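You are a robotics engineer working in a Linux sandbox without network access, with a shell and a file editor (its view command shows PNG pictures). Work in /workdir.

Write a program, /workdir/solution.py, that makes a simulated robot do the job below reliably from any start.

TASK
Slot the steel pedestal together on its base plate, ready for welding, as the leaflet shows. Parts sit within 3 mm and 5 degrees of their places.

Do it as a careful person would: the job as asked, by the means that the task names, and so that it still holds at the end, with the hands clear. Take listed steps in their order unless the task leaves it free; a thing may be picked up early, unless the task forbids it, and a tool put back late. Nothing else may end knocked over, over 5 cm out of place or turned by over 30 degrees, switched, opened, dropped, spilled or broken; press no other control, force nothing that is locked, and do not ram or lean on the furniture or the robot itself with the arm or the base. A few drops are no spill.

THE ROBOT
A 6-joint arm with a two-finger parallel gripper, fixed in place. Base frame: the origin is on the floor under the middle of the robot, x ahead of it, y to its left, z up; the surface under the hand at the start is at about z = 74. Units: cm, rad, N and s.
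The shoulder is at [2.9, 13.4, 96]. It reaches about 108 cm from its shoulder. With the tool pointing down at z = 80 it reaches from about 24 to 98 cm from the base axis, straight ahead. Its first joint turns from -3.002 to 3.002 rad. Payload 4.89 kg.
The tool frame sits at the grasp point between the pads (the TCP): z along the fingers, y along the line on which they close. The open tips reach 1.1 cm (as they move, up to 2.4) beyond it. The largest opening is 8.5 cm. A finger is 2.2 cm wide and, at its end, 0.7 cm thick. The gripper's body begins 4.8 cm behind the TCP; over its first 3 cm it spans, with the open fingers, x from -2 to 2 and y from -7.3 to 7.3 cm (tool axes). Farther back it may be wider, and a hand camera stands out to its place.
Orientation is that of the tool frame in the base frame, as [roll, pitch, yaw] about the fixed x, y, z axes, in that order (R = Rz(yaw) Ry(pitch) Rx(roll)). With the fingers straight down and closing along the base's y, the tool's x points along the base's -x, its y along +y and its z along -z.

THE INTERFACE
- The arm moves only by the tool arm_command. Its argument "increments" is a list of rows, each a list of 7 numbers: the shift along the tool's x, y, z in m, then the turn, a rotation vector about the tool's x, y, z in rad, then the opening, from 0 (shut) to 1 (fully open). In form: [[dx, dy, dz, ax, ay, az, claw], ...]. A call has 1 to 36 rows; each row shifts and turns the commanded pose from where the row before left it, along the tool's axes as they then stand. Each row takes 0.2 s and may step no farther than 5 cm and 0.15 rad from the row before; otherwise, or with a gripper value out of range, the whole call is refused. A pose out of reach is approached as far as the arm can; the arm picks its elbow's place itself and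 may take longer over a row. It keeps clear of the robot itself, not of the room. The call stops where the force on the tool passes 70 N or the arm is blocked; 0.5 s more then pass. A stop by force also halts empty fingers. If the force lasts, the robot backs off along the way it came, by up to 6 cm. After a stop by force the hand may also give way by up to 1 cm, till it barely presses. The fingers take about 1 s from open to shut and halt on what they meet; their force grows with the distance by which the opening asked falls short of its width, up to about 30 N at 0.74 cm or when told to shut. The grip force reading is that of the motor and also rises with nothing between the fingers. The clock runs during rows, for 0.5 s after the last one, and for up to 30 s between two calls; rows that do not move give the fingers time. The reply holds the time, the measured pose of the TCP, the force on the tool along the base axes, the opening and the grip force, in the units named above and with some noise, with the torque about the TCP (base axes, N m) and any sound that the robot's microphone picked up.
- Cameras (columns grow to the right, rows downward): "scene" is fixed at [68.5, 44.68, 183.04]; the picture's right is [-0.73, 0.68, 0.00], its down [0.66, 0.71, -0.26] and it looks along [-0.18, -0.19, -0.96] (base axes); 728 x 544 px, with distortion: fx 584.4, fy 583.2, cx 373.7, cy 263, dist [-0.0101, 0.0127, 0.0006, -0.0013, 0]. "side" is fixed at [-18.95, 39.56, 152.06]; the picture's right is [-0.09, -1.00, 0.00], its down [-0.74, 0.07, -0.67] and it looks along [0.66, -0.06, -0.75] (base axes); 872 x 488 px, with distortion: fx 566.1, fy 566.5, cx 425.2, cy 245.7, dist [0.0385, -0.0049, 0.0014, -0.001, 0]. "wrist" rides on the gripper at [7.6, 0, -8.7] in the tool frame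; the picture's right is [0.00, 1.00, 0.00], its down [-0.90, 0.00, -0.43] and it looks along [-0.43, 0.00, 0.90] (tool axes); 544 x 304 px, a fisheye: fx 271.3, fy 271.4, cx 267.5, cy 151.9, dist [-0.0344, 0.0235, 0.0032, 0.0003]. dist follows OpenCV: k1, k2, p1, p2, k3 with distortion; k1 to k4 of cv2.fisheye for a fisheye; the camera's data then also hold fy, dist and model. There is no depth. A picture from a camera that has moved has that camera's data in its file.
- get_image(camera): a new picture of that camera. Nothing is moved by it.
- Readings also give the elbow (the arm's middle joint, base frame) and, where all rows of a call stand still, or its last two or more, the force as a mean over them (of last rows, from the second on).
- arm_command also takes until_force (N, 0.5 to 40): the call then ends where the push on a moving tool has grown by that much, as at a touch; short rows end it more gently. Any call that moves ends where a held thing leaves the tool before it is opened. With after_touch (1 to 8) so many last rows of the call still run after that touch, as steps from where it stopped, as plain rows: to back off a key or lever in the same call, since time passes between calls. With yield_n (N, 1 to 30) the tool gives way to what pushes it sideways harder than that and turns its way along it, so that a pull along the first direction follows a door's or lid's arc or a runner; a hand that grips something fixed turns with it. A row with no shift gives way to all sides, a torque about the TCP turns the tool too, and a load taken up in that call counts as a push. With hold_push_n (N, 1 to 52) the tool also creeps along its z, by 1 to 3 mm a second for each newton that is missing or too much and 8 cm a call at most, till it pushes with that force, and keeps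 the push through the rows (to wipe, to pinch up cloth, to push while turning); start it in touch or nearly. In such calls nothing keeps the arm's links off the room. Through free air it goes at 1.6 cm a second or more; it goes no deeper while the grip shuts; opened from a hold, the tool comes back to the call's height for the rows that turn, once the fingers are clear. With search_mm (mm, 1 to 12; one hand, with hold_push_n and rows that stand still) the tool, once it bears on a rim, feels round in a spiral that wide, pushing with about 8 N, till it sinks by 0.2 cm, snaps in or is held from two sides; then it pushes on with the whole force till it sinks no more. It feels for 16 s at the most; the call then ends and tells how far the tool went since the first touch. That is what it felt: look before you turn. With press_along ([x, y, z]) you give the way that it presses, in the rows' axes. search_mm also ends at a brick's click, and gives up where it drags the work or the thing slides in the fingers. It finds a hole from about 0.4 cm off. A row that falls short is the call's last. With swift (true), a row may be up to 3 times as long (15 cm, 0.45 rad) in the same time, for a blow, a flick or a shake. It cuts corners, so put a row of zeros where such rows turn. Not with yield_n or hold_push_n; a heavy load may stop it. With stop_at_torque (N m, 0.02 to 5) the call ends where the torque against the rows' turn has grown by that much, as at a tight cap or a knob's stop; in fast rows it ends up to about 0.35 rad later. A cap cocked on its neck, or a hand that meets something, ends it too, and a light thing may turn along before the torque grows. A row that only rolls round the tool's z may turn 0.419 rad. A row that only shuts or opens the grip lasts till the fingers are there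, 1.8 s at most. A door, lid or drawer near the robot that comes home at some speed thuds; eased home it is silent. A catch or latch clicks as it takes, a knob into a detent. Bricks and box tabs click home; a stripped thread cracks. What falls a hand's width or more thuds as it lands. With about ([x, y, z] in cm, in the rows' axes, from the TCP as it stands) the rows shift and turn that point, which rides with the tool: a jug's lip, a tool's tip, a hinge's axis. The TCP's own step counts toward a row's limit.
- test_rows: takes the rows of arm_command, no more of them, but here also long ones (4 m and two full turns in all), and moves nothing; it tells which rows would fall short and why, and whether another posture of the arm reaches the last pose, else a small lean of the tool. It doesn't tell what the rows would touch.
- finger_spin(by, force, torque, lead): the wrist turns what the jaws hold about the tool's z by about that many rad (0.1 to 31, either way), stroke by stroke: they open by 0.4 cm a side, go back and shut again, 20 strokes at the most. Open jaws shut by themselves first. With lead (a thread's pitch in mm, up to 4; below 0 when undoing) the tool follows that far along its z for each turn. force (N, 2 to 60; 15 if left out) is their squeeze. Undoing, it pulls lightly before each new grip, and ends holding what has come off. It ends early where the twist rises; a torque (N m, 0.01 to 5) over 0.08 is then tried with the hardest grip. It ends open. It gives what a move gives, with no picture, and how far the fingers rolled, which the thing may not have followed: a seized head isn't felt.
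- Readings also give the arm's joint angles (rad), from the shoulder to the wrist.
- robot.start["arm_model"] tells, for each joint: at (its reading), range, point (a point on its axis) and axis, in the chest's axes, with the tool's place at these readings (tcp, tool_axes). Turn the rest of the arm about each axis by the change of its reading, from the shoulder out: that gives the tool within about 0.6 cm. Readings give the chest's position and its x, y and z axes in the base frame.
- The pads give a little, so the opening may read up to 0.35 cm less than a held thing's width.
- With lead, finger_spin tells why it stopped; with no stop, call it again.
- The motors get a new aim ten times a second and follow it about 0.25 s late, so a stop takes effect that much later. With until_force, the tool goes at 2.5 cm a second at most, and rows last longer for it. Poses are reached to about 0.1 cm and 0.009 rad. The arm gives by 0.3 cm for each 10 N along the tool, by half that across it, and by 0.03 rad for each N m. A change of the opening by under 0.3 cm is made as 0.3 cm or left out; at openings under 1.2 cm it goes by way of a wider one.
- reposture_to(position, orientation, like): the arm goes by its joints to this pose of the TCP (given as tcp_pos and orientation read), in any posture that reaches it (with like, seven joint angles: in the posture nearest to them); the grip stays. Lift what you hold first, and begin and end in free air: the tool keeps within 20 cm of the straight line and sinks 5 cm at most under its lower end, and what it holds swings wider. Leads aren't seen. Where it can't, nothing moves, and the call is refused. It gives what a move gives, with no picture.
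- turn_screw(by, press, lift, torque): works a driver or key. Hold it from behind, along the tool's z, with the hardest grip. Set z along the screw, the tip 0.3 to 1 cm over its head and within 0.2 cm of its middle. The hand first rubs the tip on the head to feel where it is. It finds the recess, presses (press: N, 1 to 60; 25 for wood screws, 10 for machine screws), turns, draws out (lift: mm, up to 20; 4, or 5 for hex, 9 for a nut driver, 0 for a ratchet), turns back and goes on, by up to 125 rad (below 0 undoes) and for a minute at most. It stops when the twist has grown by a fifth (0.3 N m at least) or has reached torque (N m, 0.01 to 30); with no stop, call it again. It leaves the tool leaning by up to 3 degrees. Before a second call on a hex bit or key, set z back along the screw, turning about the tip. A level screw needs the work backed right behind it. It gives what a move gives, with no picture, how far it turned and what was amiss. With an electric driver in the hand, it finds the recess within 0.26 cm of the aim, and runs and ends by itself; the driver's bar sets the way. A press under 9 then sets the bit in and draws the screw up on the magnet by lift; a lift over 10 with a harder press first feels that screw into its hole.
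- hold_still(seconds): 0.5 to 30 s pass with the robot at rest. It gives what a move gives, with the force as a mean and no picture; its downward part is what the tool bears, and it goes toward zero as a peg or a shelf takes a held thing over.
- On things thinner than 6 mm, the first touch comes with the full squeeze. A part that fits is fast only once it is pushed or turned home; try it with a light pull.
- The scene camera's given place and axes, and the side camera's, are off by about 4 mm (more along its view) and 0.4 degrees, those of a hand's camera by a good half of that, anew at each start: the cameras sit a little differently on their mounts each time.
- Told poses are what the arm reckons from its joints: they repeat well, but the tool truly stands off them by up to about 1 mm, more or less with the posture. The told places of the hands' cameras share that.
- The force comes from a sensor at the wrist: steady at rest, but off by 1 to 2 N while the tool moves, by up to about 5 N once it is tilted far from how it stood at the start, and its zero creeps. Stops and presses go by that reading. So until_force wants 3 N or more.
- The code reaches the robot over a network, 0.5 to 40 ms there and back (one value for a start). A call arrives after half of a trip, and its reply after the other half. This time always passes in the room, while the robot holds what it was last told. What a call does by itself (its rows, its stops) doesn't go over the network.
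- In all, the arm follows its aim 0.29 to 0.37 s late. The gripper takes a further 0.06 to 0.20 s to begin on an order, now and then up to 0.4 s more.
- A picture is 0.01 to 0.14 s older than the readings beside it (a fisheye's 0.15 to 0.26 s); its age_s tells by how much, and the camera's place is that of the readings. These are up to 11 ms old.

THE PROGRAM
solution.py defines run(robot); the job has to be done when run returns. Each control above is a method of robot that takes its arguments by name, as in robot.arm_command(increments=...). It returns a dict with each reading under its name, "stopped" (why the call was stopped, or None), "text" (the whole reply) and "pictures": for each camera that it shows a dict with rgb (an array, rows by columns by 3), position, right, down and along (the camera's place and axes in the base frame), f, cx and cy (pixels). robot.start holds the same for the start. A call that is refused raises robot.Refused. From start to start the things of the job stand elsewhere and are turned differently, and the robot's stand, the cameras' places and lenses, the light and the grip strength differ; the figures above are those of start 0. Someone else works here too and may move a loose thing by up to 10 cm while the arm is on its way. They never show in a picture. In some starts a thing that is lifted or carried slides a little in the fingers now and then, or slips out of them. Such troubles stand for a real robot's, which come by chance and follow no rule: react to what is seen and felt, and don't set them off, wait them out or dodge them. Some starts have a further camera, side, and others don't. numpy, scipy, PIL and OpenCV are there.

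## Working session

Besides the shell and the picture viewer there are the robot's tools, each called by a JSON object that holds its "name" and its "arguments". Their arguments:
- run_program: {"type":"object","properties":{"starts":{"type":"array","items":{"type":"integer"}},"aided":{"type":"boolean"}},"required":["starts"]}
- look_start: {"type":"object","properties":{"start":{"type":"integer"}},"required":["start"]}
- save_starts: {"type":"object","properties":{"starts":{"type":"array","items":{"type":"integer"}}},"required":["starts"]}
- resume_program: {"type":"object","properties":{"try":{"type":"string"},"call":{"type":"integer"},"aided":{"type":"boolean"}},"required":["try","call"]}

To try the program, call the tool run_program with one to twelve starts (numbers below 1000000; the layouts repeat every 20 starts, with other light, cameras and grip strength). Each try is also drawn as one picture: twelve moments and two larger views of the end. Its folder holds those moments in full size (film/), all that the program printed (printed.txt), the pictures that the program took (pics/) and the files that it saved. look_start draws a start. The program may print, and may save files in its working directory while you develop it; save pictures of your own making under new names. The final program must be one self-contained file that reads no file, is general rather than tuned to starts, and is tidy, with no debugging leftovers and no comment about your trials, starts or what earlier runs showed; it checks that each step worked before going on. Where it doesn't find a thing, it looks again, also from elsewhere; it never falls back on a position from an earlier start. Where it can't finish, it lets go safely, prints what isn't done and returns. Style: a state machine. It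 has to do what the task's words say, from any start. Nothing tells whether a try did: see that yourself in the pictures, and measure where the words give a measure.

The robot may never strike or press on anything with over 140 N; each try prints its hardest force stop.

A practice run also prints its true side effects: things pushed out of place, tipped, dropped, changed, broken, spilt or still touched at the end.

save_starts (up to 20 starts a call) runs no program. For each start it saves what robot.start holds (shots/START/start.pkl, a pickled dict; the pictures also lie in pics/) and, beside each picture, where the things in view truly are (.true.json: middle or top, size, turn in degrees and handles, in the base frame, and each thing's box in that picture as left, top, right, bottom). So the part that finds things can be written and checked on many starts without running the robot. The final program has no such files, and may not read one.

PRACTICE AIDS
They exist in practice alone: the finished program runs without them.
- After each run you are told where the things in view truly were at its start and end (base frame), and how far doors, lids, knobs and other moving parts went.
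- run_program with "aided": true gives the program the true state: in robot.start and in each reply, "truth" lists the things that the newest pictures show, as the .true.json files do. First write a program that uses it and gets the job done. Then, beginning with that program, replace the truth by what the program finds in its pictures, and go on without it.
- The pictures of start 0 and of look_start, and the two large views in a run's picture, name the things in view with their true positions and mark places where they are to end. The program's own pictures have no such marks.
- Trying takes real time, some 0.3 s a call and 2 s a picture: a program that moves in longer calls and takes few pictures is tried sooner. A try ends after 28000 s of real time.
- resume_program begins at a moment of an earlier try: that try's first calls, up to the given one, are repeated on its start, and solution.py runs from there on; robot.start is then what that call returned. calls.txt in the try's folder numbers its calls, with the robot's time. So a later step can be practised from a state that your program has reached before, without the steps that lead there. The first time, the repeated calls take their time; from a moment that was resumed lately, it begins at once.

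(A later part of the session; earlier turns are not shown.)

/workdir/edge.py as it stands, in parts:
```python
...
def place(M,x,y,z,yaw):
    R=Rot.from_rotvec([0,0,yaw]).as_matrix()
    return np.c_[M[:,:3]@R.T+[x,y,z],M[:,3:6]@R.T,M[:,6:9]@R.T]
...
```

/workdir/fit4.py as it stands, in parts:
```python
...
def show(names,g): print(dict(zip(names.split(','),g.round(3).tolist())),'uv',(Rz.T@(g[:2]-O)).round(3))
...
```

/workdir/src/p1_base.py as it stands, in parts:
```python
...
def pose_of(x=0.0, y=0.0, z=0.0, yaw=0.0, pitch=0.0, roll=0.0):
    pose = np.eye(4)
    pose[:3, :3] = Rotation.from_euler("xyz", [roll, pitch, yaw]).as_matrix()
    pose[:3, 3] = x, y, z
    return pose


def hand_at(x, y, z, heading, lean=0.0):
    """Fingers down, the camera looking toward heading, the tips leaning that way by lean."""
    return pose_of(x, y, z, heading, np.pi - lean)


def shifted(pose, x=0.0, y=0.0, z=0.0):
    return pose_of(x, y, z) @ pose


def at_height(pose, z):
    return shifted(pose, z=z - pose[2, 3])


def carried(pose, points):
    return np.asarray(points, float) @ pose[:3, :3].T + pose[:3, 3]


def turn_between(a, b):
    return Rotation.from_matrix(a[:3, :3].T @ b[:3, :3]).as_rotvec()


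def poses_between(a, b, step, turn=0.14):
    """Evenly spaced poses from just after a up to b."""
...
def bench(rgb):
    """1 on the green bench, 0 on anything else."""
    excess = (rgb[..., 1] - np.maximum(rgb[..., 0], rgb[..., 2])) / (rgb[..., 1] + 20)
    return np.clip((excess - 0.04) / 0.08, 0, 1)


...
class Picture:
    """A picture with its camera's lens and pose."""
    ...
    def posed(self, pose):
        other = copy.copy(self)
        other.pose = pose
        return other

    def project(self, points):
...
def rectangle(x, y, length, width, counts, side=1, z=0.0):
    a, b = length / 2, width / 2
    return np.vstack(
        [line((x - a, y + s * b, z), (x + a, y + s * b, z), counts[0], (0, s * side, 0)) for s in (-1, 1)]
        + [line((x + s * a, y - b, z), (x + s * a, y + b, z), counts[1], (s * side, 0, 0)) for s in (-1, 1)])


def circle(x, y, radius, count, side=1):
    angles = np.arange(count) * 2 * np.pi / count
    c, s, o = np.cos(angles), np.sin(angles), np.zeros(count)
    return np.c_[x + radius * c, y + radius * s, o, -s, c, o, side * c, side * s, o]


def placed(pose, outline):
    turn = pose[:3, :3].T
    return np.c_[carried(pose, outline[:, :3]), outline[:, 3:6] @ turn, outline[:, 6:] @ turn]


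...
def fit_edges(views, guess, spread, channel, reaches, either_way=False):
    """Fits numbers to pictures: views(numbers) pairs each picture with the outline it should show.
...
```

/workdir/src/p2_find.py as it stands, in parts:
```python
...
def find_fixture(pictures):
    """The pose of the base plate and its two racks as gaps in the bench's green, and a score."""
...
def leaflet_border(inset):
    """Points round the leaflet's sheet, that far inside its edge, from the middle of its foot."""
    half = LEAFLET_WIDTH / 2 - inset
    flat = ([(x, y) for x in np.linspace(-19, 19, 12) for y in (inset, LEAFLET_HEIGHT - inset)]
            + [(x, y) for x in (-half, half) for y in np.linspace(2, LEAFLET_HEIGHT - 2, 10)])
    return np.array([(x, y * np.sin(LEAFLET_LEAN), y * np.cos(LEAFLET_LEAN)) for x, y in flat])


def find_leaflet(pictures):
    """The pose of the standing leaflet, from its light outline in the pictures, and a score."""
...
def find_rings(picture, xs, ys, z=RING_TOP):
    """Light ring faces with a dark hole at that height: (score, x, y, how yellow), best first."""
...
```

```bash
cd /workdir/src; cat > p3_parts.py <<'E'


# ---------------------------------------------------------------- the parts

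@dataclass(eq=False)
class Kind:
    name: str
    size: tuple            # length, width and height
    grip: tuple            # where the TCP goes: along the part and over its top face
    entry: float           # how far over its seat it may first touch
    outline: np.ndarray    # the edges of its top face
    seats: list
    stores: list = field(default_factory=list)
    round: bool = False


def ring_outline(radius, bore):
    return np.vstack([circle(0, 0, radius, 24), circle(0, 0, bore, 12, -1)])


WEB = Kind("long web", (15.0, 0.4, 5.9), (0, -0.8), 0.9,
           np.vstack([rectangle(s * (a + b) / 2, 0, b - a, 0.4, (5, 2), z=z) for s in (-1, 1)
                      for a, b, z in ((0.25, 1.95, 0), (1.95, 3.55, 0.5), (3.55, 5.25, 0), (5.75, 7.5, 0))]),
           [pose_of(0, y, 6.0) for y in (2, -2)], [pose_of(-28, y, 6.4) for y in (2, 7)])
RIB = Kind("cross rib", (11.0, 0.4, 5.0), (0, -0.8), 5.0, rectangle(0, 0, 5.8, 0.4, (16, 2)),
           [pose_of(x, 0, 6.0, QUARTER) for x in (0, -5.5, 5.5)], [pose_of(24.5, y, 5.4) for y in (-3, 2, 7)])
END_PLATE = Kind("end plate", (5.8, 0.4, 5.9), (0, -0.8), 5.1, rectangle(0, 0, 5.8, 0.4, (16, 2)),
                 [pose_of(x, 0, 6.0, QUARTER) for x in (7.77, -7.77)], [pose_of(x, -5, 6.4) for x in (-23, -33)])
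TOP_PLATE = Kind("top plate", (17.0, 5.6, 0.5), (1.6, 0.9), 0.5,
                 np.vstack([rectangle(0, 0, 17, 5.6, (24, 8))]
                           + [rectangle(x, y, 1.63, 0.43, (6, 2), -1) for x in (-2.75, 2.75) for y in (-2, 2)]
                           + [rectangle(x, 0, 0.43, 1.64, (2, 6), -1) for x in (-7, 7)]
                           + [circle(x, 0, 0.87, 16, -1) for x in (-2.75, 2.75)]),
                 [pose_of(0, 0, 6.5)], [pose_of(29.5, -11, 2.9)])
BUSH = Kind("wide bush", (2.5, 2.5, 2.5), (0, 0.85), 0.9, ring_outline(1.25, 0.48),
            [pose_of(x, 0, 8.1) for x in (-2.75, 2.75)], round=True)
LUG = Kind("lifting lug", (3.0, 0.4, 3.8), (0, -0.6), 0.5, rectangle(0, 0, 1.0, 0.4, (6, 2)),
           [pose_of(x, 0, 9.8, QUARTER) for x in (7, -7)], [pose_of(x, -11.5, 4.7) for x in (-24, -32)])
BOSS = Kind("corner boss", (2.0, 2.0, 2.5), (0, 1.0), 0.9, ring_outline(1.0, 0.4),
            [pose_of(x, y, 2.6) for x, y in CORNERS], round=True)
ORDER = (WEB, RIB, END_PLATE, TOP_PLATE, BUSH, LUG, BOSS)


@dataclass(eq=False)
class Part:
    kind: Kind
    pose: np.ndarray

    @property
    def box(self):
        return self.pose @ pose_of(z=-self.kind.size[2] / 2), np.array(self.kind.size) / 2


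def measure_ring(pictures, x, y, z):
    """The ring whose top face is near that point, or None."""
    def views(numbers):
        outline = placed(pose_of(*numbers[:3]), ring_outline(numbers[3], 0.39 * numbers[3]))
        return [(picture, outline) for picture in pictures]

    depth = 0.001 if len(pictures) == 1 else 0.3
    numbers, share = max((fit_edges(views, (x, y, z, kind.size[0] / 2), (1, 1, depth, 0.3), red, (3, 2, 1.5))
                          for kind in (BUSH, BOSS)), key=lambda fit: fit[1])
    kind = min((BUSH, BOSS), key=lambda kind: abs(kind.size[0] / 2 - numbers[3]))
    if share < 0.55 or abs(kind.size[0] / 2 - numbers[3]) > 0.12:
        return None
    return Part(kind, pose_of(*numbers[:3]))


def measure_part(pictures, part, spread, channel, reaches, either_way=False):
    """The part's pose fitted from its expected one, and the share of its outline that was seen."""
    def views(numbers):
        outline = placed(part.pose @ pose_of(*numbers), part.kind.outline)
        return [(picture, outline) for picture in pictures]

    numbers, share = fit_edges(views, np.zeros(6), np.maximum(spread, 1e-5), channel, reaches, either_way)
    return part.pose @ pose_of(*numbers), share


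# ---------------------------------------------------------------- room for the hand

def hand_spheres(opening):
    """Balls (x, y, z, radius) in the tool frame that cover the hand."""
    half = opening / 2
    finger = ([(x, half + 0.4, z, 0.45) for x in (-0.7, 0, 0.7) for z in (1.8, 1.0)]
              + [(x, half + 0.75, z, 0.8) for x in (-0.4, 0.4) for z in (0.0, -1.2)]
              + [(x, half + 1.7, -3.0, 1.5) for x in (-0.5, 0.5)]
              + [(0, y, z, 2.1) for y in (1.5, 3.4, 5.2) for z in (-6.5, -8.5)])
    body = ([(0, 0, z, 4.5) for z in (-10, -14, -18)]
            + [(0, 0, -24, 7.0), (8.2, 0, -10, 2.3), (5, 0, -12, 2.2), (-4.8, 0, -11.5, 3.0)])
    return np.array(finger + [(x, -y, z, radius) for x, y, z, radius in finger] + body)


def clearance(poses, spheres, boxes):
    """The least gap between balls riding on any of these poses and boxes (pose, half sizes)."""
    centres = np.array([carried(pose, spheres[:, :3]) for pose in poses])
    return min((norm(np.maximum(abs(carried(inv(pose), centres)) - half, 0), axis=-1) - spheres[:, 3]).min()
               for pose, half in boxes)


def leaflet_boxes(leaflet):
    sheet = leaflet @ pose_of(roll=-LEAFLET_LEAN) @ pose_of(z=LEAFLET_HEIGHT / 2)
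    foot = leaflet @ pose_of(0, LEAFLET_FOOT / 2)
    strut = leaflet @ pose_of(0, 12.5, 7)
    return [(sheet, np.array([LEAFLET_WIDTH, 0.6, LEAFLET_HEIGHT]) / 2),
            (foot, np.array([LEAFLET_WIDTH, LEAFLET_FOOT, 1.0]) / 2),
            (strut, np.array([LEAFLET_WIDTH, 9, 14]) / 2)]


FIXTURE_BOXES = [(pose_of(x, y), np.array([length / 2, width / 2, top]))
                 for (x, y, length, width), top in zip((BASE, *RACKS), (BASE_TOP, RACK_TOP, RACK_TOP))]


def support_height(x, y):
    """The height of the fixture's plate at that place, or of the bench."""
    return max([0.0] + [half[2] for pose, half in FIXTURE_BOXES if (abs(pose[:2, 3] - (x, y)) < half[:2]).all()])


def ring_height(x, y):
    """The height of the top face of a ring that stands at that place."""
    if min(np.hypot(x - a, y - b) for a, b in RING_HOLES) < 0.9:
        return RACK_TOP + 1.6
    return support_height(x, y) + RING_TOP
E
cat > p4_arm.py <<'E'


# ---------------------------------------------------------------- the arm

FULL_OPENING, FINGER_REACH = 8.5, 2.37
HEADINGS = np.radians(np.arange(-10, 171, 10))


class Trouble(Exception):
    """A step did not go as planned."""


class Arm:
    """The robot's arm and cameras, spoken to in the work frame."""

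    def __init__(self, robot):
        self.robot = robot
        self.reading = robot.start
        self.frame = pose_of(z=BENCH_HEIGHT)
        self.mount = np.eye(4)
        self.aim = self.pose
        self.opening = min(self.width, FULL_OPENING)
        self.fixed_cameras = [name for name in robot.start["pictures"] if name != "wrist"]

    @property
    def pose(self):
        return inv(self.frame) @ pose_of(*self.reading["tcp_pos"], *self.reading["orientation"][::-1])

    @property
    def width(self):
        return self.reading["width"]

    def rebase(self, change):
        self.frame = self.frame @ change
        self.aim = inv(change) @ self.aim

    def reaches(self, pose):
        """Whether the wrist lies well inside the shell that the upper arm and forearm sweep."""
        x, y, z = carried(self.frame @ pose, (0, 0, -24.2))
        outward = np.sqrt(max((x - 6) ** 2 + y ** 2 - 13.4 ** 2, 0)) - 10
        return outward > 10 and np.hypot(outward, z - 96) < 78.5

    def picture(self, data):
        picture = Picture(data)
        return picture.posed(inv(self.frame) @ picture.pose)

    def look(self, camera="wrist"):
        picture = self.picture(self.robot.get_image(camera=camera)["pictures"][camera])
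        return picture.posed(picture.pose @ self.mount) if camera == "wrist" else picture

    def send(self, rows, **options):
        """Runs rows of shifts and turns; gives why they were stopped, or None."""
        claw = float(np.clip(self.opening / FULL_OPENING, 0, 1))
        for first in range(0, len(rows), 36):
            self.reading = self.robot.arm_command(
                increments=[[*map(float, row), claw] for row in rows[first:first + 36]], **options)
            if self.reading["stopped"]:
                self.aim = self.pose
                return self.reading["stopped"]
        return None

    def rows_to(self, goals, step):
        rows = []
        for goal in goals:
            for pose in poses_between(self.aim, goal, step):
                rows.append([*(inv(self.aim) @ pose)[:3, 3] / 100, *turn_between(self.aim, pose)])
                self.aim = pose
        return rows

    def move(self, *goals, step=4.0, still=0):
        """Goes through free air by way of these poses."""
        stopped = self.send(self.rows_to(goals, step) + [np.zeros(6)] * still)
        if stopped or norm(self.pose[:3, 3] - self.aim[:3, 3]) > 1.0:
            self.aim = self.pose
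            raise Trouble(stopped or "the arm fell short of its aim")

    def feel(self, goal, force, step=0.25):
        """Goes slowly toward a pose; tells whether a touch stopped it."""
        return bool(self.send(self.rows_to([goal], step), until_force=force))

    def settle(self, goal):
        """Corrects what the last move left between the hand and this pose."""
        for _ in range(3):
            turned = norm(turn_between(self.pose, goal)) > 0.006
            if not turned and abs(self.pose[:2, 3] - goal[:2, 3]).max() < 0.045:
                break
            self.aim = self.pose if turned else shifted(self.aim, *(self.pose - self.aim)[:3, 3])
            self.move(goal, still=1)

    def grip(self, opening):
        self.opening = opening
        self.send([np.zeros(6)] * 3)

    def search(self, reach_mm):
        """Presses straight down and feels round for the opening."""
        down = [float(a) for a in -self.pose[2, :3]]
        self.send([np.zeros(6)] * 3, hold_push_n=10, search_mm=reach_mm, press_along=down)
        self.aim = self.pose
E
cat > p5_job.py <<'E'


# ---------------------------------------------------------------- the job

TRAVEL, HIGH = 15.5, 36.0


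def looking_at(point, heading, distance, lean=0.0):
    """The hand's pose that has the point in the middle of the wrist picture."""
    hand = hand_at(*point, heading, lean)
    return hand @ pose_of(*(np.array([0.43, 0, -0.9]) * distance - [7.6, 0, -8.7]))


def heading_of(hand):
    return np.arctan2(-hand[0, 1], hand[1, 1])


class Job:
    """The state machine: each state does one step, checks it and gives the next state."""

    def __init__(self, robot):
        self.arm = Arm(robot)
        self.overview = [self.arm.picture(data) for data in robot.start["pictures"].values()]
        self.leaflet = None
        self.loose = [Part(kind, pose) for kind in ORDER for pose in kind.stores]
        self.empty = [Part(kind, pose) for kind in ORDER for pose in kind.seats]
        self.seated = []
        self.part = self.seat = self.hand = self.held = None
        self.tries = {}

    def run(self):
        state = self.survey
        while state:
            try:
                state = state()
            except Trouble as trouble:
                print("trouble:", trouble)
                state = self.recover

    def count(self, what):
        """How often this has been tried before."""
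        self.tries[what] = self.tries.get(what, -1) + 1
        return self.tries[what]

    # ---- getting about

    def obstacles(self):
        parts = [part.box for part in self.loose + self.seated if part is not self.part]
        return FIXTURE_BOXES + leaflet_boxes(self.leaflet) + parts

    def travel(self, goal, still=2):
        """Goes up, across and down to a pose, round or over the leaflet where it is in the way."""
        start = self.arm.aim
        level = max(TRAVEL, min(start[2, 3], goal[2, 3]))
        first, last = (at_height(pose, max(pose[2, 3], level)) for pose in (start, goal))
        near_first, near_last = (shifted(pose, y=min(0, -pose[1, 3])) for pose in (first, last))
        routes = ([first, last], [first, near_first, last], [first, near_last, last],
                  [first, near_first, near_last, last], [at_height(first, HIGH), at_height(last, HIGH)])
        spheres, boxes = hand_spheres(self.arm.opening), leaflet_boxes(self.leaflet)

        def room(route):
            poses = [pose for a, b in zip([start] + route, route) for pose in poses_between(a, b, 2.0)]
            return min(3.0, clearance(poses, spheres, boxes)) - 10 * (not all(map(self.arm.reaches, poses)))

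        self.arm.move(*max(routes, key=room), goal, still=still)

    def best_hand(self, hands, opening):
        """Of these pairs of a hand's pose and its cost, the reachable one that has the most room."""
        spheres, boxes = hand_spheres(opening), self.obstacles()
        leaflet = leaflet_boxes(self.leaflet)

        def merit(option):
            hand, cost = option
            room = min(1.0, clearance([hand], spheres, boxes), clearance([hand], spheres, leaflet) - 1.5)
            return room - cost

        options = [(hand, cost) for hand, cost in hands
                   if self.arm.reaches(hand) and self.arm.reaches(at_height(hand, TRAVEL))]
        if not options:
            raise Trouble("out of reach")
        best = max(options, key=merit)
        return best[0], merit(best)

    def plan_grasp(self):
        kind, (x, y, z) = self.part.kind, self.part.pose[:3, 3]
        if not kind.round:
            return self.part.pose @ hand_at(kind.grip[0], 0, kind.grip[1], 0)
        hands = [(hand_at(x, y, z, heading, lean) @ pose_of(z=-kind.grip[1] - lean), lean + 0.1 * abs(heading - QUARTER))
                 for heading in HEADINGS for lean in (0.0, 0.15, 0.3, 0.45)]
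        return self.best_hand(hands, kind.size[1] + 1.6)[0]

    def plan_seat(self):
        """Picks the seat for the held part, and how a round one is turned in it."""
        seats = [seat for seat in self.empty if seat.kind is self.part.kind]
        if not self.part.kind.round:
            return seats[0]
        start = heading_of(inv(self.held))
        plans = []
        for seat in seats:
            hands = [(seat.pose @ pose_of(yaw=heading - start) @ inv(self.held), 0.1 * abs(heading - QUARTER))
                     for heading in HEADINGS]
            plans.append((*self.best_hand(hands, self.part.kind.size[1] + 1.0), seat))
        hand, _, seat = max(plans, key=lambda plan: round(plan[1], 1))
        seat.pose = hand @ self.held
        return seat

    # ---- states

    def survey(self):
        """Finds the fixture and the leaflet; looks from further places while it doesn't."""
        arm, attempt = self.arm, self.count("survey")
        if attempt > 4:
            return self.finish
        arm.move(at_height(arm.aim, HIGH))
        if attempt:
            bearing = (0.7, 0.0, 1.4, -0.7)[attempt - 1]
            lookout = pose_of(yaw=bearing) @ hand_at(45, 0, BENCH_HEIGHT + HIGH + 5, 0)
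            arm.move(inv(arm.frame) @ lookout, still=2)
            self.overview += [arm.look(camera) for camera in ("wrist", *arm.fixed_cameras)]
        fixture, score = find_fixture([picture.posed(pose_of(z=-BENCH_HEIGHT) @ arm.frame @ picture.pose)
                                       for picture in self.overview])
        if score < 0.6:
            return self.survey
        self.rebase(inv(arm.frame) @ pose_of(z=BENCH_HEIGHT) @ fixture)
        arm.move(hand_at(0, -8, HIGH, QUARTER, 0.2), still=2)
        self.overview += [arm.look(camera) for camera in ("wrist", *arm.fixed_cameras)]
        self.leaflet, score = find_leaflet(self.overview)
        return self.calibrate if score > 0.15 else self.survey

    def rebase(self, change):
        self.arm.rebase(change)
        self.overview = [picture.posed(inv(change) @ picture.pose) for picture in self.overview]
        if self.leaflet is not None:
            self.leaflet = inv(change) @ self.leaflet

    def calibrate(self):
        """Measures the base plate and how the wrist camera sits, from several sides and a touch."""
        arm, middle = self.arm, (0, 0, BASE_TOP)
        arm.mount, arm.opening = np.eye(4), FULL_OPENING
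        pictures = []

        def take(heading, distance):
            self.travel(looking_at(middle, heading, distance))
            pictures.append(arm.look())

        def views(numbers, outline=BASE_OUTLINE):
            plate = placed(pose_of(*numbers[:4]), outline)
            return [(picture.posed(picture.pose @ pose_of(*numbers[4:])), plate) for picture in pictures]

        take(QUARTER, 28)
        spread = np.array([3, 3, 0.3, 0.1] + [1e-4] * 6)
        numbers, _ = fit_edges(lambda numbers: views(numbers, BASE_RIM), [*middle] + [0] * 7, spread,
                               lambda rgb: -100 * bench(rgb), (24, 12, 6))
        numbers, share = fit_edges(views, numbers, spread, steel, (5, 3, 2))
        if share < 0.5:
            return self.survey
        middle = (*numbers[:2], BASE_TOP)
        for heading, distance in ((HEADINGS[-1], 24), (HEADINGS[-1], 18), (0, 24), (0, 18), (QUARTER, 18)):
            take(heading, distance)
        arm.grip(0)
        tips_down = hand_at(*middle[:2], BASE_TOP + FINGER_REACH, QUARTER)
        arm.move(shifted(tips_down, z=1.5))
        if not arm.feel(shifted(tips_down, z=-1.5), 4, step=0.1):
            return self.survey
        numbers[2] = arm.pose[2, 3] - FINGER_REACH
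        arm.move(shifted(arm.aim, z=3))
        spread = [3, 3, 1e-3, 0.1, 1, 1, 1, 0.02, 0.02, 0.02]
        numbers, share = fit_edges(views, numbers, spread, steel, (8, 5, 3, 2, 1.5))
        if share < 0.6:
            return self.survey
        arm.mount = pose_of(*numbers[4:])
        self.rebase(pose_of(*numbers[:4]) @ pose_of(z=-BASE_TOP))
        return self.choose

    def choose(self):
        """Takes the next part in the leaflet's order."""
        if not self.empty:
            return self.finish
        kind = self.empty[0].kind
        self.part = next((part for part in self.loose if part.kind is kind), None)
        if self.count((kind, len(self.empty))) > 8:
            return self.finish
        return self.approach if self.part else self.scan

    def scan(self):
        """Lists the loose rings: from above at first, and closer up when some are missing."""
        arm = self.arm
        arm.opening = FULL_OPENING
        self.loose = [part for part in self.loose if not part.kind.round]
        pictures = []
        for x in (5, 40):
            self.travel(hand_at(x, -3, HIGH - 4, QUARTER))
            pictures += [arm.look(camera) for camera in ("wrist", *arm.fixed_cameras)]
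        sightings = sorted((ring for picture in pictures for ring in self.rings_in(picture, (-50, 70), (-28, 40))), reverse=True)
        groups = []
        for score, x, y, yellow in sightings:
            group = next((group for group in groups if np.hypot(group[0] - x, group[1] - y) < 2.2), None)
            if group:
                group[2] = max(group[2], yellow)
            else:
                groups.append([x, y, yellow])
        self.loose += [Part(BOSS if yellow > 0.2 else BUSH, pose_of(x, y, ring_height(x, y))) for x, y, yellow in groups]
        return self.choose

    def rings_in(self, picture, xs, ys):
        """The ring faces in a picture that are neither seated parts nor print on the leaflet."""
        sheet = cv2.convexHull(picture.project(carried(self.leaflet, leaflet_border(0))).astype(np.float32))
        rings = []
        for ring in find_rings(picture, xs, ys):
            point = np.array([ring[1], ring[2], RING_TOP])
            sight = (point - picture.pose[:3, 3]) / norm(point - picture.pose[:3, 3])
            taken = any(norm(np.cross(part.pose[:3, 3] - point, sight)) < 1.8 for part in self.seated if part.kind.round)
            printed = cv2.pointPolygonTest(sheet, tuple(picture.project(point)), False) > 0
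            if ring[0] > 0.25 and not taken and not printed:
                rings.append(ring)
        return rings

    def approach(self):
        """Comes down over the part and measures it afresh, since it may have been moved."""
        arm, part = self.arm, self.part
        arm.opening = part.kind.size[1] + 1.6
        hand = self.plan_grasp()
        pictures = []
        for height in (TRAVEL, hand[2, 3] + 4.5):
            if pictures:
                arm.move(at_height(hand, height), still=2)
            else:
                self.travel(at_height(hand, height))
            pictures.append(arm.look())
            if not self.measure(pictures):
                return self.choose
            hand = self.plan_grasp()
        self.hand = hand
        return self.grasp

    def measure(self, pictures):
        part = self.part
        x, y, z = part.pose[:3, 3]
        if part.kind.round:
            near = self.rings_in(pictures[-1], (x - 4, x + 4), (y - 4, y + 4))
            ring = None
            if near:
                _, x, y, _ = min(near, key=lambda ring: np.hypot(ring[1] - x, ring[2] - y))
                eye = pictures[-1].pose[:3, 3]
                x, y, z = eye + (np.array([x, y, RING_TOP]) - eye) * (eye[2] - z) / (eye[2] - RING_TOP)
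                ring = measure_ring(pictures, x, y, z)
            if not ring:
                self.loose.remove(part)
                return False
            expected, part.kind, part.pose = part.kind, ring.kind, ring.pose
            return ring.kind is expected
        if part.kind is TOP_PLATE:
            part.pose, share = measure_part(pictures, part, (1, 1, 0.001, 0.1, 0, 0), blue, (5, 3, 2, 1.5))
            return share > 0.5
        pose, share = measure_part(pictures, part, (0.3, 0.3, 0.01, 0.02, 0, 0), grey, (3, 2, 1.5))
        return True

    def grasp(self):
        arm, part = self.arm, self.part
        above = shifted(self.hand, z=4.0)
        arm.move(above, still=1)
        arm.settle(above)
        if arm.feel(self.hand, 8, step=1.0):
            raise Trouble("the fingers met something")
        arm.grip(0)
        if abs(arm.width - part.kind.size[1]) > 0.2:
            raise Trouble("the grip missed")
        self.held = inv(arm.pose) @ part.pose
        self.held[1, 3] = 0
        if not part.kind.round:
            self.held[:3, :3] = hand_at(0, 0, 0, 0)[:3, :3].T
        self.check_hold()
        arm.move(shifted(arm.aim, z=2), step=0.5)
        return self.carry

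    def check_hold(self):
        arm, part = self.arm, self.part
        picture = arm.look()
        part.pose = arm.pose @ self.held
        if part.kind.round:
            pose, share = measure_part([picture], part, (0.3, 0.3, 0.3, 0, 0, 0), red, (5, 3, 2, 1.5))
        elif part.kind is TOP_PLATE:
            pose, share = measure_part([picture], part, (0.3, 0.3, 0.3, 0.03, 0.03, 0.01), blue, (5, 3, 2, 1.5))
        else:
            pose, share = measure_part([picture], part, (0.3, 0.3, 0.01, 0, 0, 0), grey, (5, 3, 2, 1.5), True)

    def carry(self):
        arm = self.arm
        self.seat = self.plan_seat()
        hand = self.seat.pose @ inv(self.held)
        self.travel(shifted(hand, z=self.part.kind.entry + 2.5))
        self.check_hold()
        return self.insert

    def insert(self):
        arm, kind = self.arm, self.part.kind
        hand = self.seat.pose @ inv(self.held)
        hover = shifted(hand, z=kind.entry + 0.7)
        arm.move(hover, still=1)
        arm.settle(hover)
        arm.feel(shifted(hand, z=-0.4), 6)
        for reach in (2, 2, 4):
            if arm.pose[2, 3] < hand[2, 3] + 0.15:
                break
            arm.search(reach)
        self.check_hold()
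        return self.release

    def release(self):
        arm, kind = self.arm, self.part.kind
        arm.grip(kind.size[1] + 1.0)
        arm.move(shifted(arm.aim, z=2), step=1.0)
        self.loose.remove(self.part)
        self.empty.remove(self.seat)
        self.seated.append(self.seat)
        self.held = None
        return self.inspect

    def inspect(self):
        arm = self.arm
        arm.move(at_height(arm.aim, TRAVEL), still=2)
        arm.look()
        return self.choose

    def recover(self):
        return self.finish

    def finish(self):
        self.arm.opening = max(self.arm.opening, self.arm.width + 1)
        self.arm.move(at_height(self.arm.aim, max(self.arm.aim[2, 3], 22)))
        for seat in self.empty:
            print("not done:", seat.kind.name)
        return None


def run(robot):
    Job(robot).run()
E
cat > dev.py <<'E'


# ======== development hooks (not part of the program)
import time as _time
_J = {}
def _r(a, n=2): return np.round(np.array(a, float), n).tolist()
def _ypr(P): return _r(np.degrees(Rotation.from_matrix(P[:3, :3]).as_euler("xyz"))[::-1], 1)
def _wrap(name, show):
    f = globals()[name]
    def g(*a, **k):
        r = f(*a, **k); print("    ", name, show(r, a)); return r
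    globals()[name] = g
_wrap("fit_edges", lambda r, a: (_r(r[0], 3), round(r[1], 2)))
_wrap("find_fixture", lambda r, a: (_r(r[0][:3, 3]), _ypr(r[0]), round(float(r[1]), 2)))
_wrap("find_leaflet", lambda r, a: (_r(r[0][:3, 3]), _ypr(r[0]), round(float(r[1]), 2)))
class _Spy:
    def __init__(s, r): s._r = r; s.n = 0; s.log = []
    def __getattr__(s, k):
        v = getattr(s._r, k)
        if k in ("start", "Refused") or not callable(v): return v
        def f(**kw):
            o = v(**kw); s.n += 1; J = _J.get("job")
            if k == "get_image" and J:
                A = J.arm; p = J.part
                s.log.append(dict(n=s.n, cam=kw["camera"], frame=A.frame.copy(), mount=A.mount.copy(), tcp=A.pose, held=None if J.held is None else J.held.copy(), state=_J.get("state"),
                                  kind=p and p.kind.name, part=p and p.pose.copy(), truth=o.get("truth"), width=A.width, leaflet=J.leaflet))
                T = o.get("truth"); msg = ""
                if T and p:
                    T = T["things"] if isinstance(T, dict) else T
                    exp = (A.pose @ J.held if J.held is not None else p.pose) @ pose_of(z=-p.kind.size[2] / 2 + (0.25 if p.kind is WEB else 0))
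                    c = [(carried(inv(A.frame), t["centre"]), t) for t in T if p.kind.name in t["name"]]
                    if c:
                        q, t = min(c, key=lambda c: norm(c[0] - exp[:3, 3]))
                        msg = f"TRUE-exp {_r(q - exp[:3, 3])} at {_r(q)} yaw {t['yaw']} tilt {t['tilt']}"
                print(f"   [{s.n}] pic {kw['camera']} tcp {_r(A.pose[:3, 3])} {msg}")
            elif J and (o.get("stopped") or "until_force" in kw or "search_mm" in kw):
                P = inv(J.arm.frame) @ pose_of(*o["tcp_pos"], *o["orientation"][::-1])
                print(f"   [{s.n}] t={o['clock']} {[x for x in kw if x != 'increments']} at {_r(P[:3, 3])} F {o['contact_force']} M {o['moment']} w {o['width']} | {o['stopped']}")
            return o
        return f
def _state(name):
    f = getattr(Job, name)
    def g(self):
        _J["state"] = name
        print(f"== {name} {self.part.kind.name if self.part else ''} call {self.arm.robot.n} t={self.arm.reading.get('clock')} w={self.arm.width}")
        return f(self)
    setattr(Job, name, g)
for _n in _STATES: 
    if hasattr(Job, _n): _state(_n)
def run(robot):
    import pickle, traceback
    spy = _Spy(robot); job = _J["job"] = Job(spy); t = _time.time()
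    try: job.run()
    except Exception: print("CRASH", traceback.format_exc())
    print("END real", round(_time.time() - t), "s; calls", spy.n, "left", [s.kind.name for s in job.empty])
    pickle.dump(spy.log, open("log.pkl", "wb"))
E
cat > ../build.sh <<'E'
#!/bin/bash
# build.sh dev | final
cd /workdir; cat src/p[1-9]_*.py > solution.py
if [ "$1" != final ]; then
  echo '_STATES = "survey calibrate choose scan approach grasp carry insert release inspect recover finish".split() + '"$(cat src/extra_states 2>/dev/null || echo '[]')" >> solution.py
  cat src/dev.py >> solution.py
fi
python3 -c "import ast;ast.parse(open('solution.py').read())" && wc -l solution.py
E
chmod +x ../build.sh; cd ..; cp solution.py exp7.py; ./build.sh dev; python3 -c "import solution"
```

```text
912 solution.py
```

{"name": "run_program", "arguments": {"starts": [0,1], "aided": true}}

```text
start 0: the program ran to its end; ended at 563 s after 253 calls; force stops 0; side effects: none; picture: runs/009_start0/film.png
truly, at the start (base frame, cm): long web middle [31.1, 60.8, 77.7], turned -45.0 degrees; long web middle [27.6, 57.3, 77.7], turned -45.0 degrees; cross rib middle [68.2, 23.7, 76.9], turned -45.0 degrees; cross rib middle [64.7, 20.2, 76.9], turned -45.0 degrees; cross rib middle [61.2, 16.6, 76.9], turned -45.0 degrees; end plate middle [19.1, 55.9, 77.4], turned -45.0 degrees; end plate middle [26.2, 48.8, 77.4], turned -45.0 degrees; slotted top plate middle [59.0, 7.4, 76.6], turned -45.0 degrees; wide bush middle [40.1, 27.2, 75.2], turned -39.0 degrees; wide bush middle [86.4, 7.1, 75.2], turned -88.0 degrees; lifting lug middle [15.2, 50.6, 76.8], turned -45.0 degrees; lifting lug middle [20.9, 44.9, 76.8], turned -45.0 degrees; corner boss middle [71.1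, 5.9, 75.7], turned 56.0 degrees; corner boss middle [80.8, 6.1, 75.2], turned -143.0 degrees; corner boss middle [85.6, 30.2, 75.2], turned 44.0 degrees; corner boss middle [50.5, 5.0, 75.2], turned -39.0 degrees
truly, at the end (base frame, cm): long web middle [44.5, 34.6, 77.3], turned -46.0 degrees; long web middle [47.3, 37.4, 77.3], turned -45.0 degrees; cross rib middle [50.3, 32.6, 80.0], turned 45.0 degrees; cross rib middle [42.0, 39.9, 77.5], turned 45.0 degrees; cross rib middle [45.9, 36.0, 77.5], turned 45.0 degrees; end plate middle [40.4, 41.6, 77.0], turned 45.0 degrees; end plate middle [55.6, 27.6, 75.0], turned 53.0 degrees; slotted top plate middle [45.5, 36.5, 81.6], turned -47.0 degrees; wide bush middle [43.6, 38.5, 81.7], turned -38.0 degrees; wide bush middle [47.1, 34.9, 83.1], turned -89.0 degrees; lifting lug middle [15.2, 50.6, 76.8], turned -45.0 degrees; lifting lug middle [20.9, 44.9, 76.8], turned -45.0 degrees; corner boss middle [71.1, 5.9, 75.7], turned 56.0 degrees; corner boss middle [80.8, 6.1, 75.2], turned -143.0 degrees; corner boss middle [85.6, 30.2, 75.2], turned 44.0 degrees; corner boss middle [50.5, 5.0, 75.2], turned -39.0 degrees
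  [230] t=516.9 ['hold_push_n', 'search_mm', 'press_along'] at [-2.92, 0.02, 10.11] F [0.1, 0.4, 1.2] M [0.03, -0.01, 0.0] w 2.48 | stopped in row 3: it sank and bears again, or is held from two sides; the commanded pose is now the measured one
   [231] t=534.2 ['hold_push_n', 'search_mm', 'press_along'] at [-2.79, 0.18, 10.11] F [-1.9, 5.6, 7.8] M [0.03, -0.02, 0.05] w 2.48 | None
   [232] pic wrist tcp [-2.79, 0.18, 10.11] TRUE-exp [-0.01, 0.0, 0.25] at [-2.81, 0.16, 8.21] yaw -40.0 tilt 0
     fit_edges ([-0.142, 0.028, 0.025, -0.0, 0.0, 0.0], np.float64(0.72))
== release wide bush call 232 t=534.2 w=2.48
== inspect wide bush call 234 t=537.7 w=3.48
   [236] pic wrist tcp [-2.68, 0.01, 15.2] TRUE-exp [-0.36, -0.07, -0.25] at [-3.16, 0.09, 7.71] yaw -38.0 tilt 10
== choose wide bush call 236 t=539.0 w=3.48
== approach wide bush call 236 t=539.0 w=3.48
   [238] pic wrist tcp [48.82, 7.25, 15.29] TRUE-exp [0.59, 0.07, 0.01] at [49.23, 7.71, 1.21] yaw -88.0 tilt 0
     fit_edges ([49.09, 7.722, 2.45, 1.212], np.float64(1.0))
     fit_edges ([49.09, 7.722, 2.45, 1.211], np.float64(1.0))
   [240] pic wrist tcp [49.28, 7.32, 7.56] TRUE-exp [0.14, -0.01, 0.01] at [49.23, 7.71, 1.21] yaw -88.0 tilt 0
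     fit_edges ([49.078, 7.77, 2.305, 1.222], np.float64(0.88))
     fit_edges ([49.077, 7.763, 2.323, 1.217], np.float64(0.89))
== grasp wide bush call 240 t=544.9 w=4.08
   [245] t=551.8 ['until_force'] at [49.05, 7.75, 3.21] F [0.0, -0.2, 0.4] M [0.03, 0.01, 0.01] w 4.08 | None
   [247] pic wrist tcp [49.05, 7.74, 3.23] TRUE-exp [0.04, -0.05, 0.24] at [49.09, 7.71, 1.31] yaw -89.0 tilt 0
     fit_edges ([-0.076, 0.004, -0.006, -0.0, -0.0, 0.0], np.float64(0.67))
== carry wide bush call 248 t=555.0 w=2.48
   [250] pic wrist tcp [2.7, -0.12, 12.38] TRUE-exp [0.0, -0.07, 0.19] at [2.71, -0.17, 10.41] yaw -89.0 tilt 0
     fit_edges ([-0.076, -0.014, 0.04, -0.0, 0.0, 0.0], np.float64(0.69))
== insert wide bush call 250 t=559.4 w=2.48
trouble: the arm fell short of its aim
== recover wide bush call 251 t=560.5 w=2.48
== finish wide bush call 251 t=560.5 w=2.48
trouble: the arm fell short of its aim
== recover wide bush call 252 t=561.8 w=3.48
== finish wide bush call 252 t=561.8 w=3.48
not done: wide bush
not done: lifting lug
not done: lifting lug
not done: corner boss
not done: corner boss
not done: corner boss
not done: corner boss
END real 544 s; calls 253 left ['wide bush', 'lifting lug', 'lifting lug', 'corner boss', 'corner boss', 'corner boss', 'corner boss']

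start 1: the program ran to its end; ended at 521 s after 334 calls; force stops 0; side effects: none; picture: runs/009_start1/film.png
truly, at the start (base frame, cm): long web middle [31.1, 67.9, 77.7], turned -45.0 degrees; long web middle [27.6, 64.4, 77.7], turned -45.0 degrees; cross rib middle [68.2, 30.8, 76.9], turned -45.0 degrees; cross rib middle [64.7, 27.2, 76.9], turned -45.0 degrees; cross rib middle [61.2, 23.7, 76.9], turned -45.0 degrees; end plate middle [19.1, 62.9, 77.4], turned -45.0 degrees; end plate middle [26.2, 55.9, 77.4], turned -45.0 degrees; slotted top plate middle [59.0, 14.5, 76.6], turned -45.0 degrees; wide bush middle [86.4, 31.6, 75.2], turned -49.0 degrees; wide bush middle [84.5, 24.7, 75.2], turned 63.0 degrees; lifting lug middle [15.2, 57.6, 76.8], turned -45.0 degrees; lifting lug middle [20.8, 52.0, 76.8], turned -45.0 degrees; corner boss middle [62.8, 37.1, 75.2], turned -129.0 degrees; corner boss middle [56.0, 6.9, 75.2], turned 64.0 degrees; corner boss middle [70.1, 46.6, 75.2], turned -121.0 degrees; corner boss middle [76.3, 5.5, 75.2], turned 17.0 degrees
truly, at the end (base frame, cm): long web middle [44.5, 41.7, 77.3], turned -45.0 degrees; long web middle [47.3, 44.6, 77.3], turned -45.0 degrees; cross rib middle [49.8, 39.3, 77.5], turned 45.0 degrees; cross rib middle [42.1, 47.0, 77.5], turned 45.0 degrees; cross rib middle [46.0, 43.1, 77.5], turned 45.0 degrees; end plate middle [40.4, 48.6, 77.0], turned 45.0 degrees; end plate middle [51.4, 37.6, 77.0], turned 45.0 degrees; slotted top plate middle [45.9, 43.2, 80.2], turned -45.0 degrees; wide bush middle [47.8, 41.3, 80.8], turned -56.0 degrees; wide bush middle [44.0, 45.1, 80.8], turned 63.0 degrees; lifting lug middle [40.9, 48.1, 81.9], turned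 45.0 degrees; lifting lug middle [50.9, 38.2, 81.9], turned 45.0 degrees; corner boss middle [57.9, 35.2, 75.2], turned 64.0 degrees; corner boss middle [42.3, 54.1, 75.3], turned 95.0 degrees; corner boss middle [70.1, 46.6, 75.2], turned -121.0 degrees; corner boss middle [57.0, 39.5, 75.3], turned -13.0 degrees
] TRUE-exp [0.04, 0.08, 0.07] at [48.13, -5.27, 1.27] yaw 17.0 tilt 0
     fit_edges ([0.063, 0.165, -0.089, -0.0, 0.0, -0.0], np.float64(0.61))
== carry corner boss call 311 t=490.4 w=1.96
   [313] pic wrist tcp [10.3, 5.37, 6.9] TRUE-exp [0.1, 0.1, 0.05] at [10.4, 5.43, 4.67] yaw -13.0 tilt 0
     fit_edges ([0.048, 0.227, -0.144, 0.0, 0.0, -0.0], np.float64(0.69))
== insert corner boss call 313 t=494.8 w=1.96
   [317] t=500.4 ['until_force'] at [10.33, 5.23, 3.57] F [0.2, 0.3, 0.3] M [-0.02, -0.02, 0.03] w 1.96 | stopped in row 8: the force on the tool changed by as much as was asked; the commanded pose now lies on the row's line, as far along as the tool got
   [318] pic wrist tcp [10.33, 5.23, 3.57] TRUE-exp [0.09, 0.11, 0.08] at [10.4, 5.29, 1.37] yaw -13.0 tilt 0
     fit_edges ([0.023, 0.185, -0.111, -0.0, -0.0, -0.0], np.float64(0.56))
== release corner boss call 318 t=500.4 w=1.96
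== inspect corner boss call 320 t=503.3 w=3.04
   [322] pic wrist tcp [10.33, 5.2, 15.5] TRUE-exp [0.09, 0.11, -0.02] at [10.4, 5.29, 1.27] yaw -13.0 tilt 0
== choose corner boss call 322 t=505.0 w=3.04
== approach corner boss call 322 t=505.0 w=3.04
   [324] pic wrist tcp [15.58, 7.01, 15.48] TRUE-exp [-0.04, 0.64, -0.03] at [16.2, 7.68, 1.17] yaw -129.0 tilt 0
     fit_edges ([16.189, 7.572, 2.45, 0.985], np.float64(1.0))
     fit_edges ([16.189, 7.572, 2.45, 0.983], np.float64(1.0))
   [326] pic wrist tcp [15.49, 7.54, 8.24] TRUE-exp [0.01, 0.1, -0.03] at [16.2, 7.68, 1.17] yaw -129.0 tilt 0
     fit_edges ([16.193, 7.584, 2.453, 0.99], np.float64(0.9))
     fit_edges ([16.19, 7.584, 2.457, 0.988], np.float64(0.9))
== grasp corner boss call 326 t=510.2 w=3.64
   [329] t=514.9 ['until_force'] at [15.56, 7.6, 3.81] F [-0.2, 0.2, 0.0] M [-0.07, -0.05, 0.02] w 3.64 | None
   [331] pic wrist tcp [15.55, 7.59, 3.81] TRUE-exp [0.08, 0.01, 0.07] at [16.27, 7.61, 1.27] yaw -129.0 tilt 1
     fit_edges ([0.167, -0.046, 0.001, -0.0, 0.0, -0.0], np.float64(0.81))
== carry corner boss call 332 t=518.2 w=2.0
   [333] t=520.1 [] at [7.45, 3.41, 15.58] F [0.0, -0.1, -0.1] M [-0.01, -0.01, 0.0] w 0.0 | stopped in row 7: the held thing left the tool; the commanded pose is now the measured one
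trouble: stopped in row 7: the held thing left the tool; the commanded pose is now the measured one
== recover corner boss call 333 t=520.1 w=0.0
== finish corner boss call 333 t=520.1 w=0.0
not done: corner boss
not done: corner boss
END real 417 s; calls 334 left ['corner boss', 'corner boss']
```

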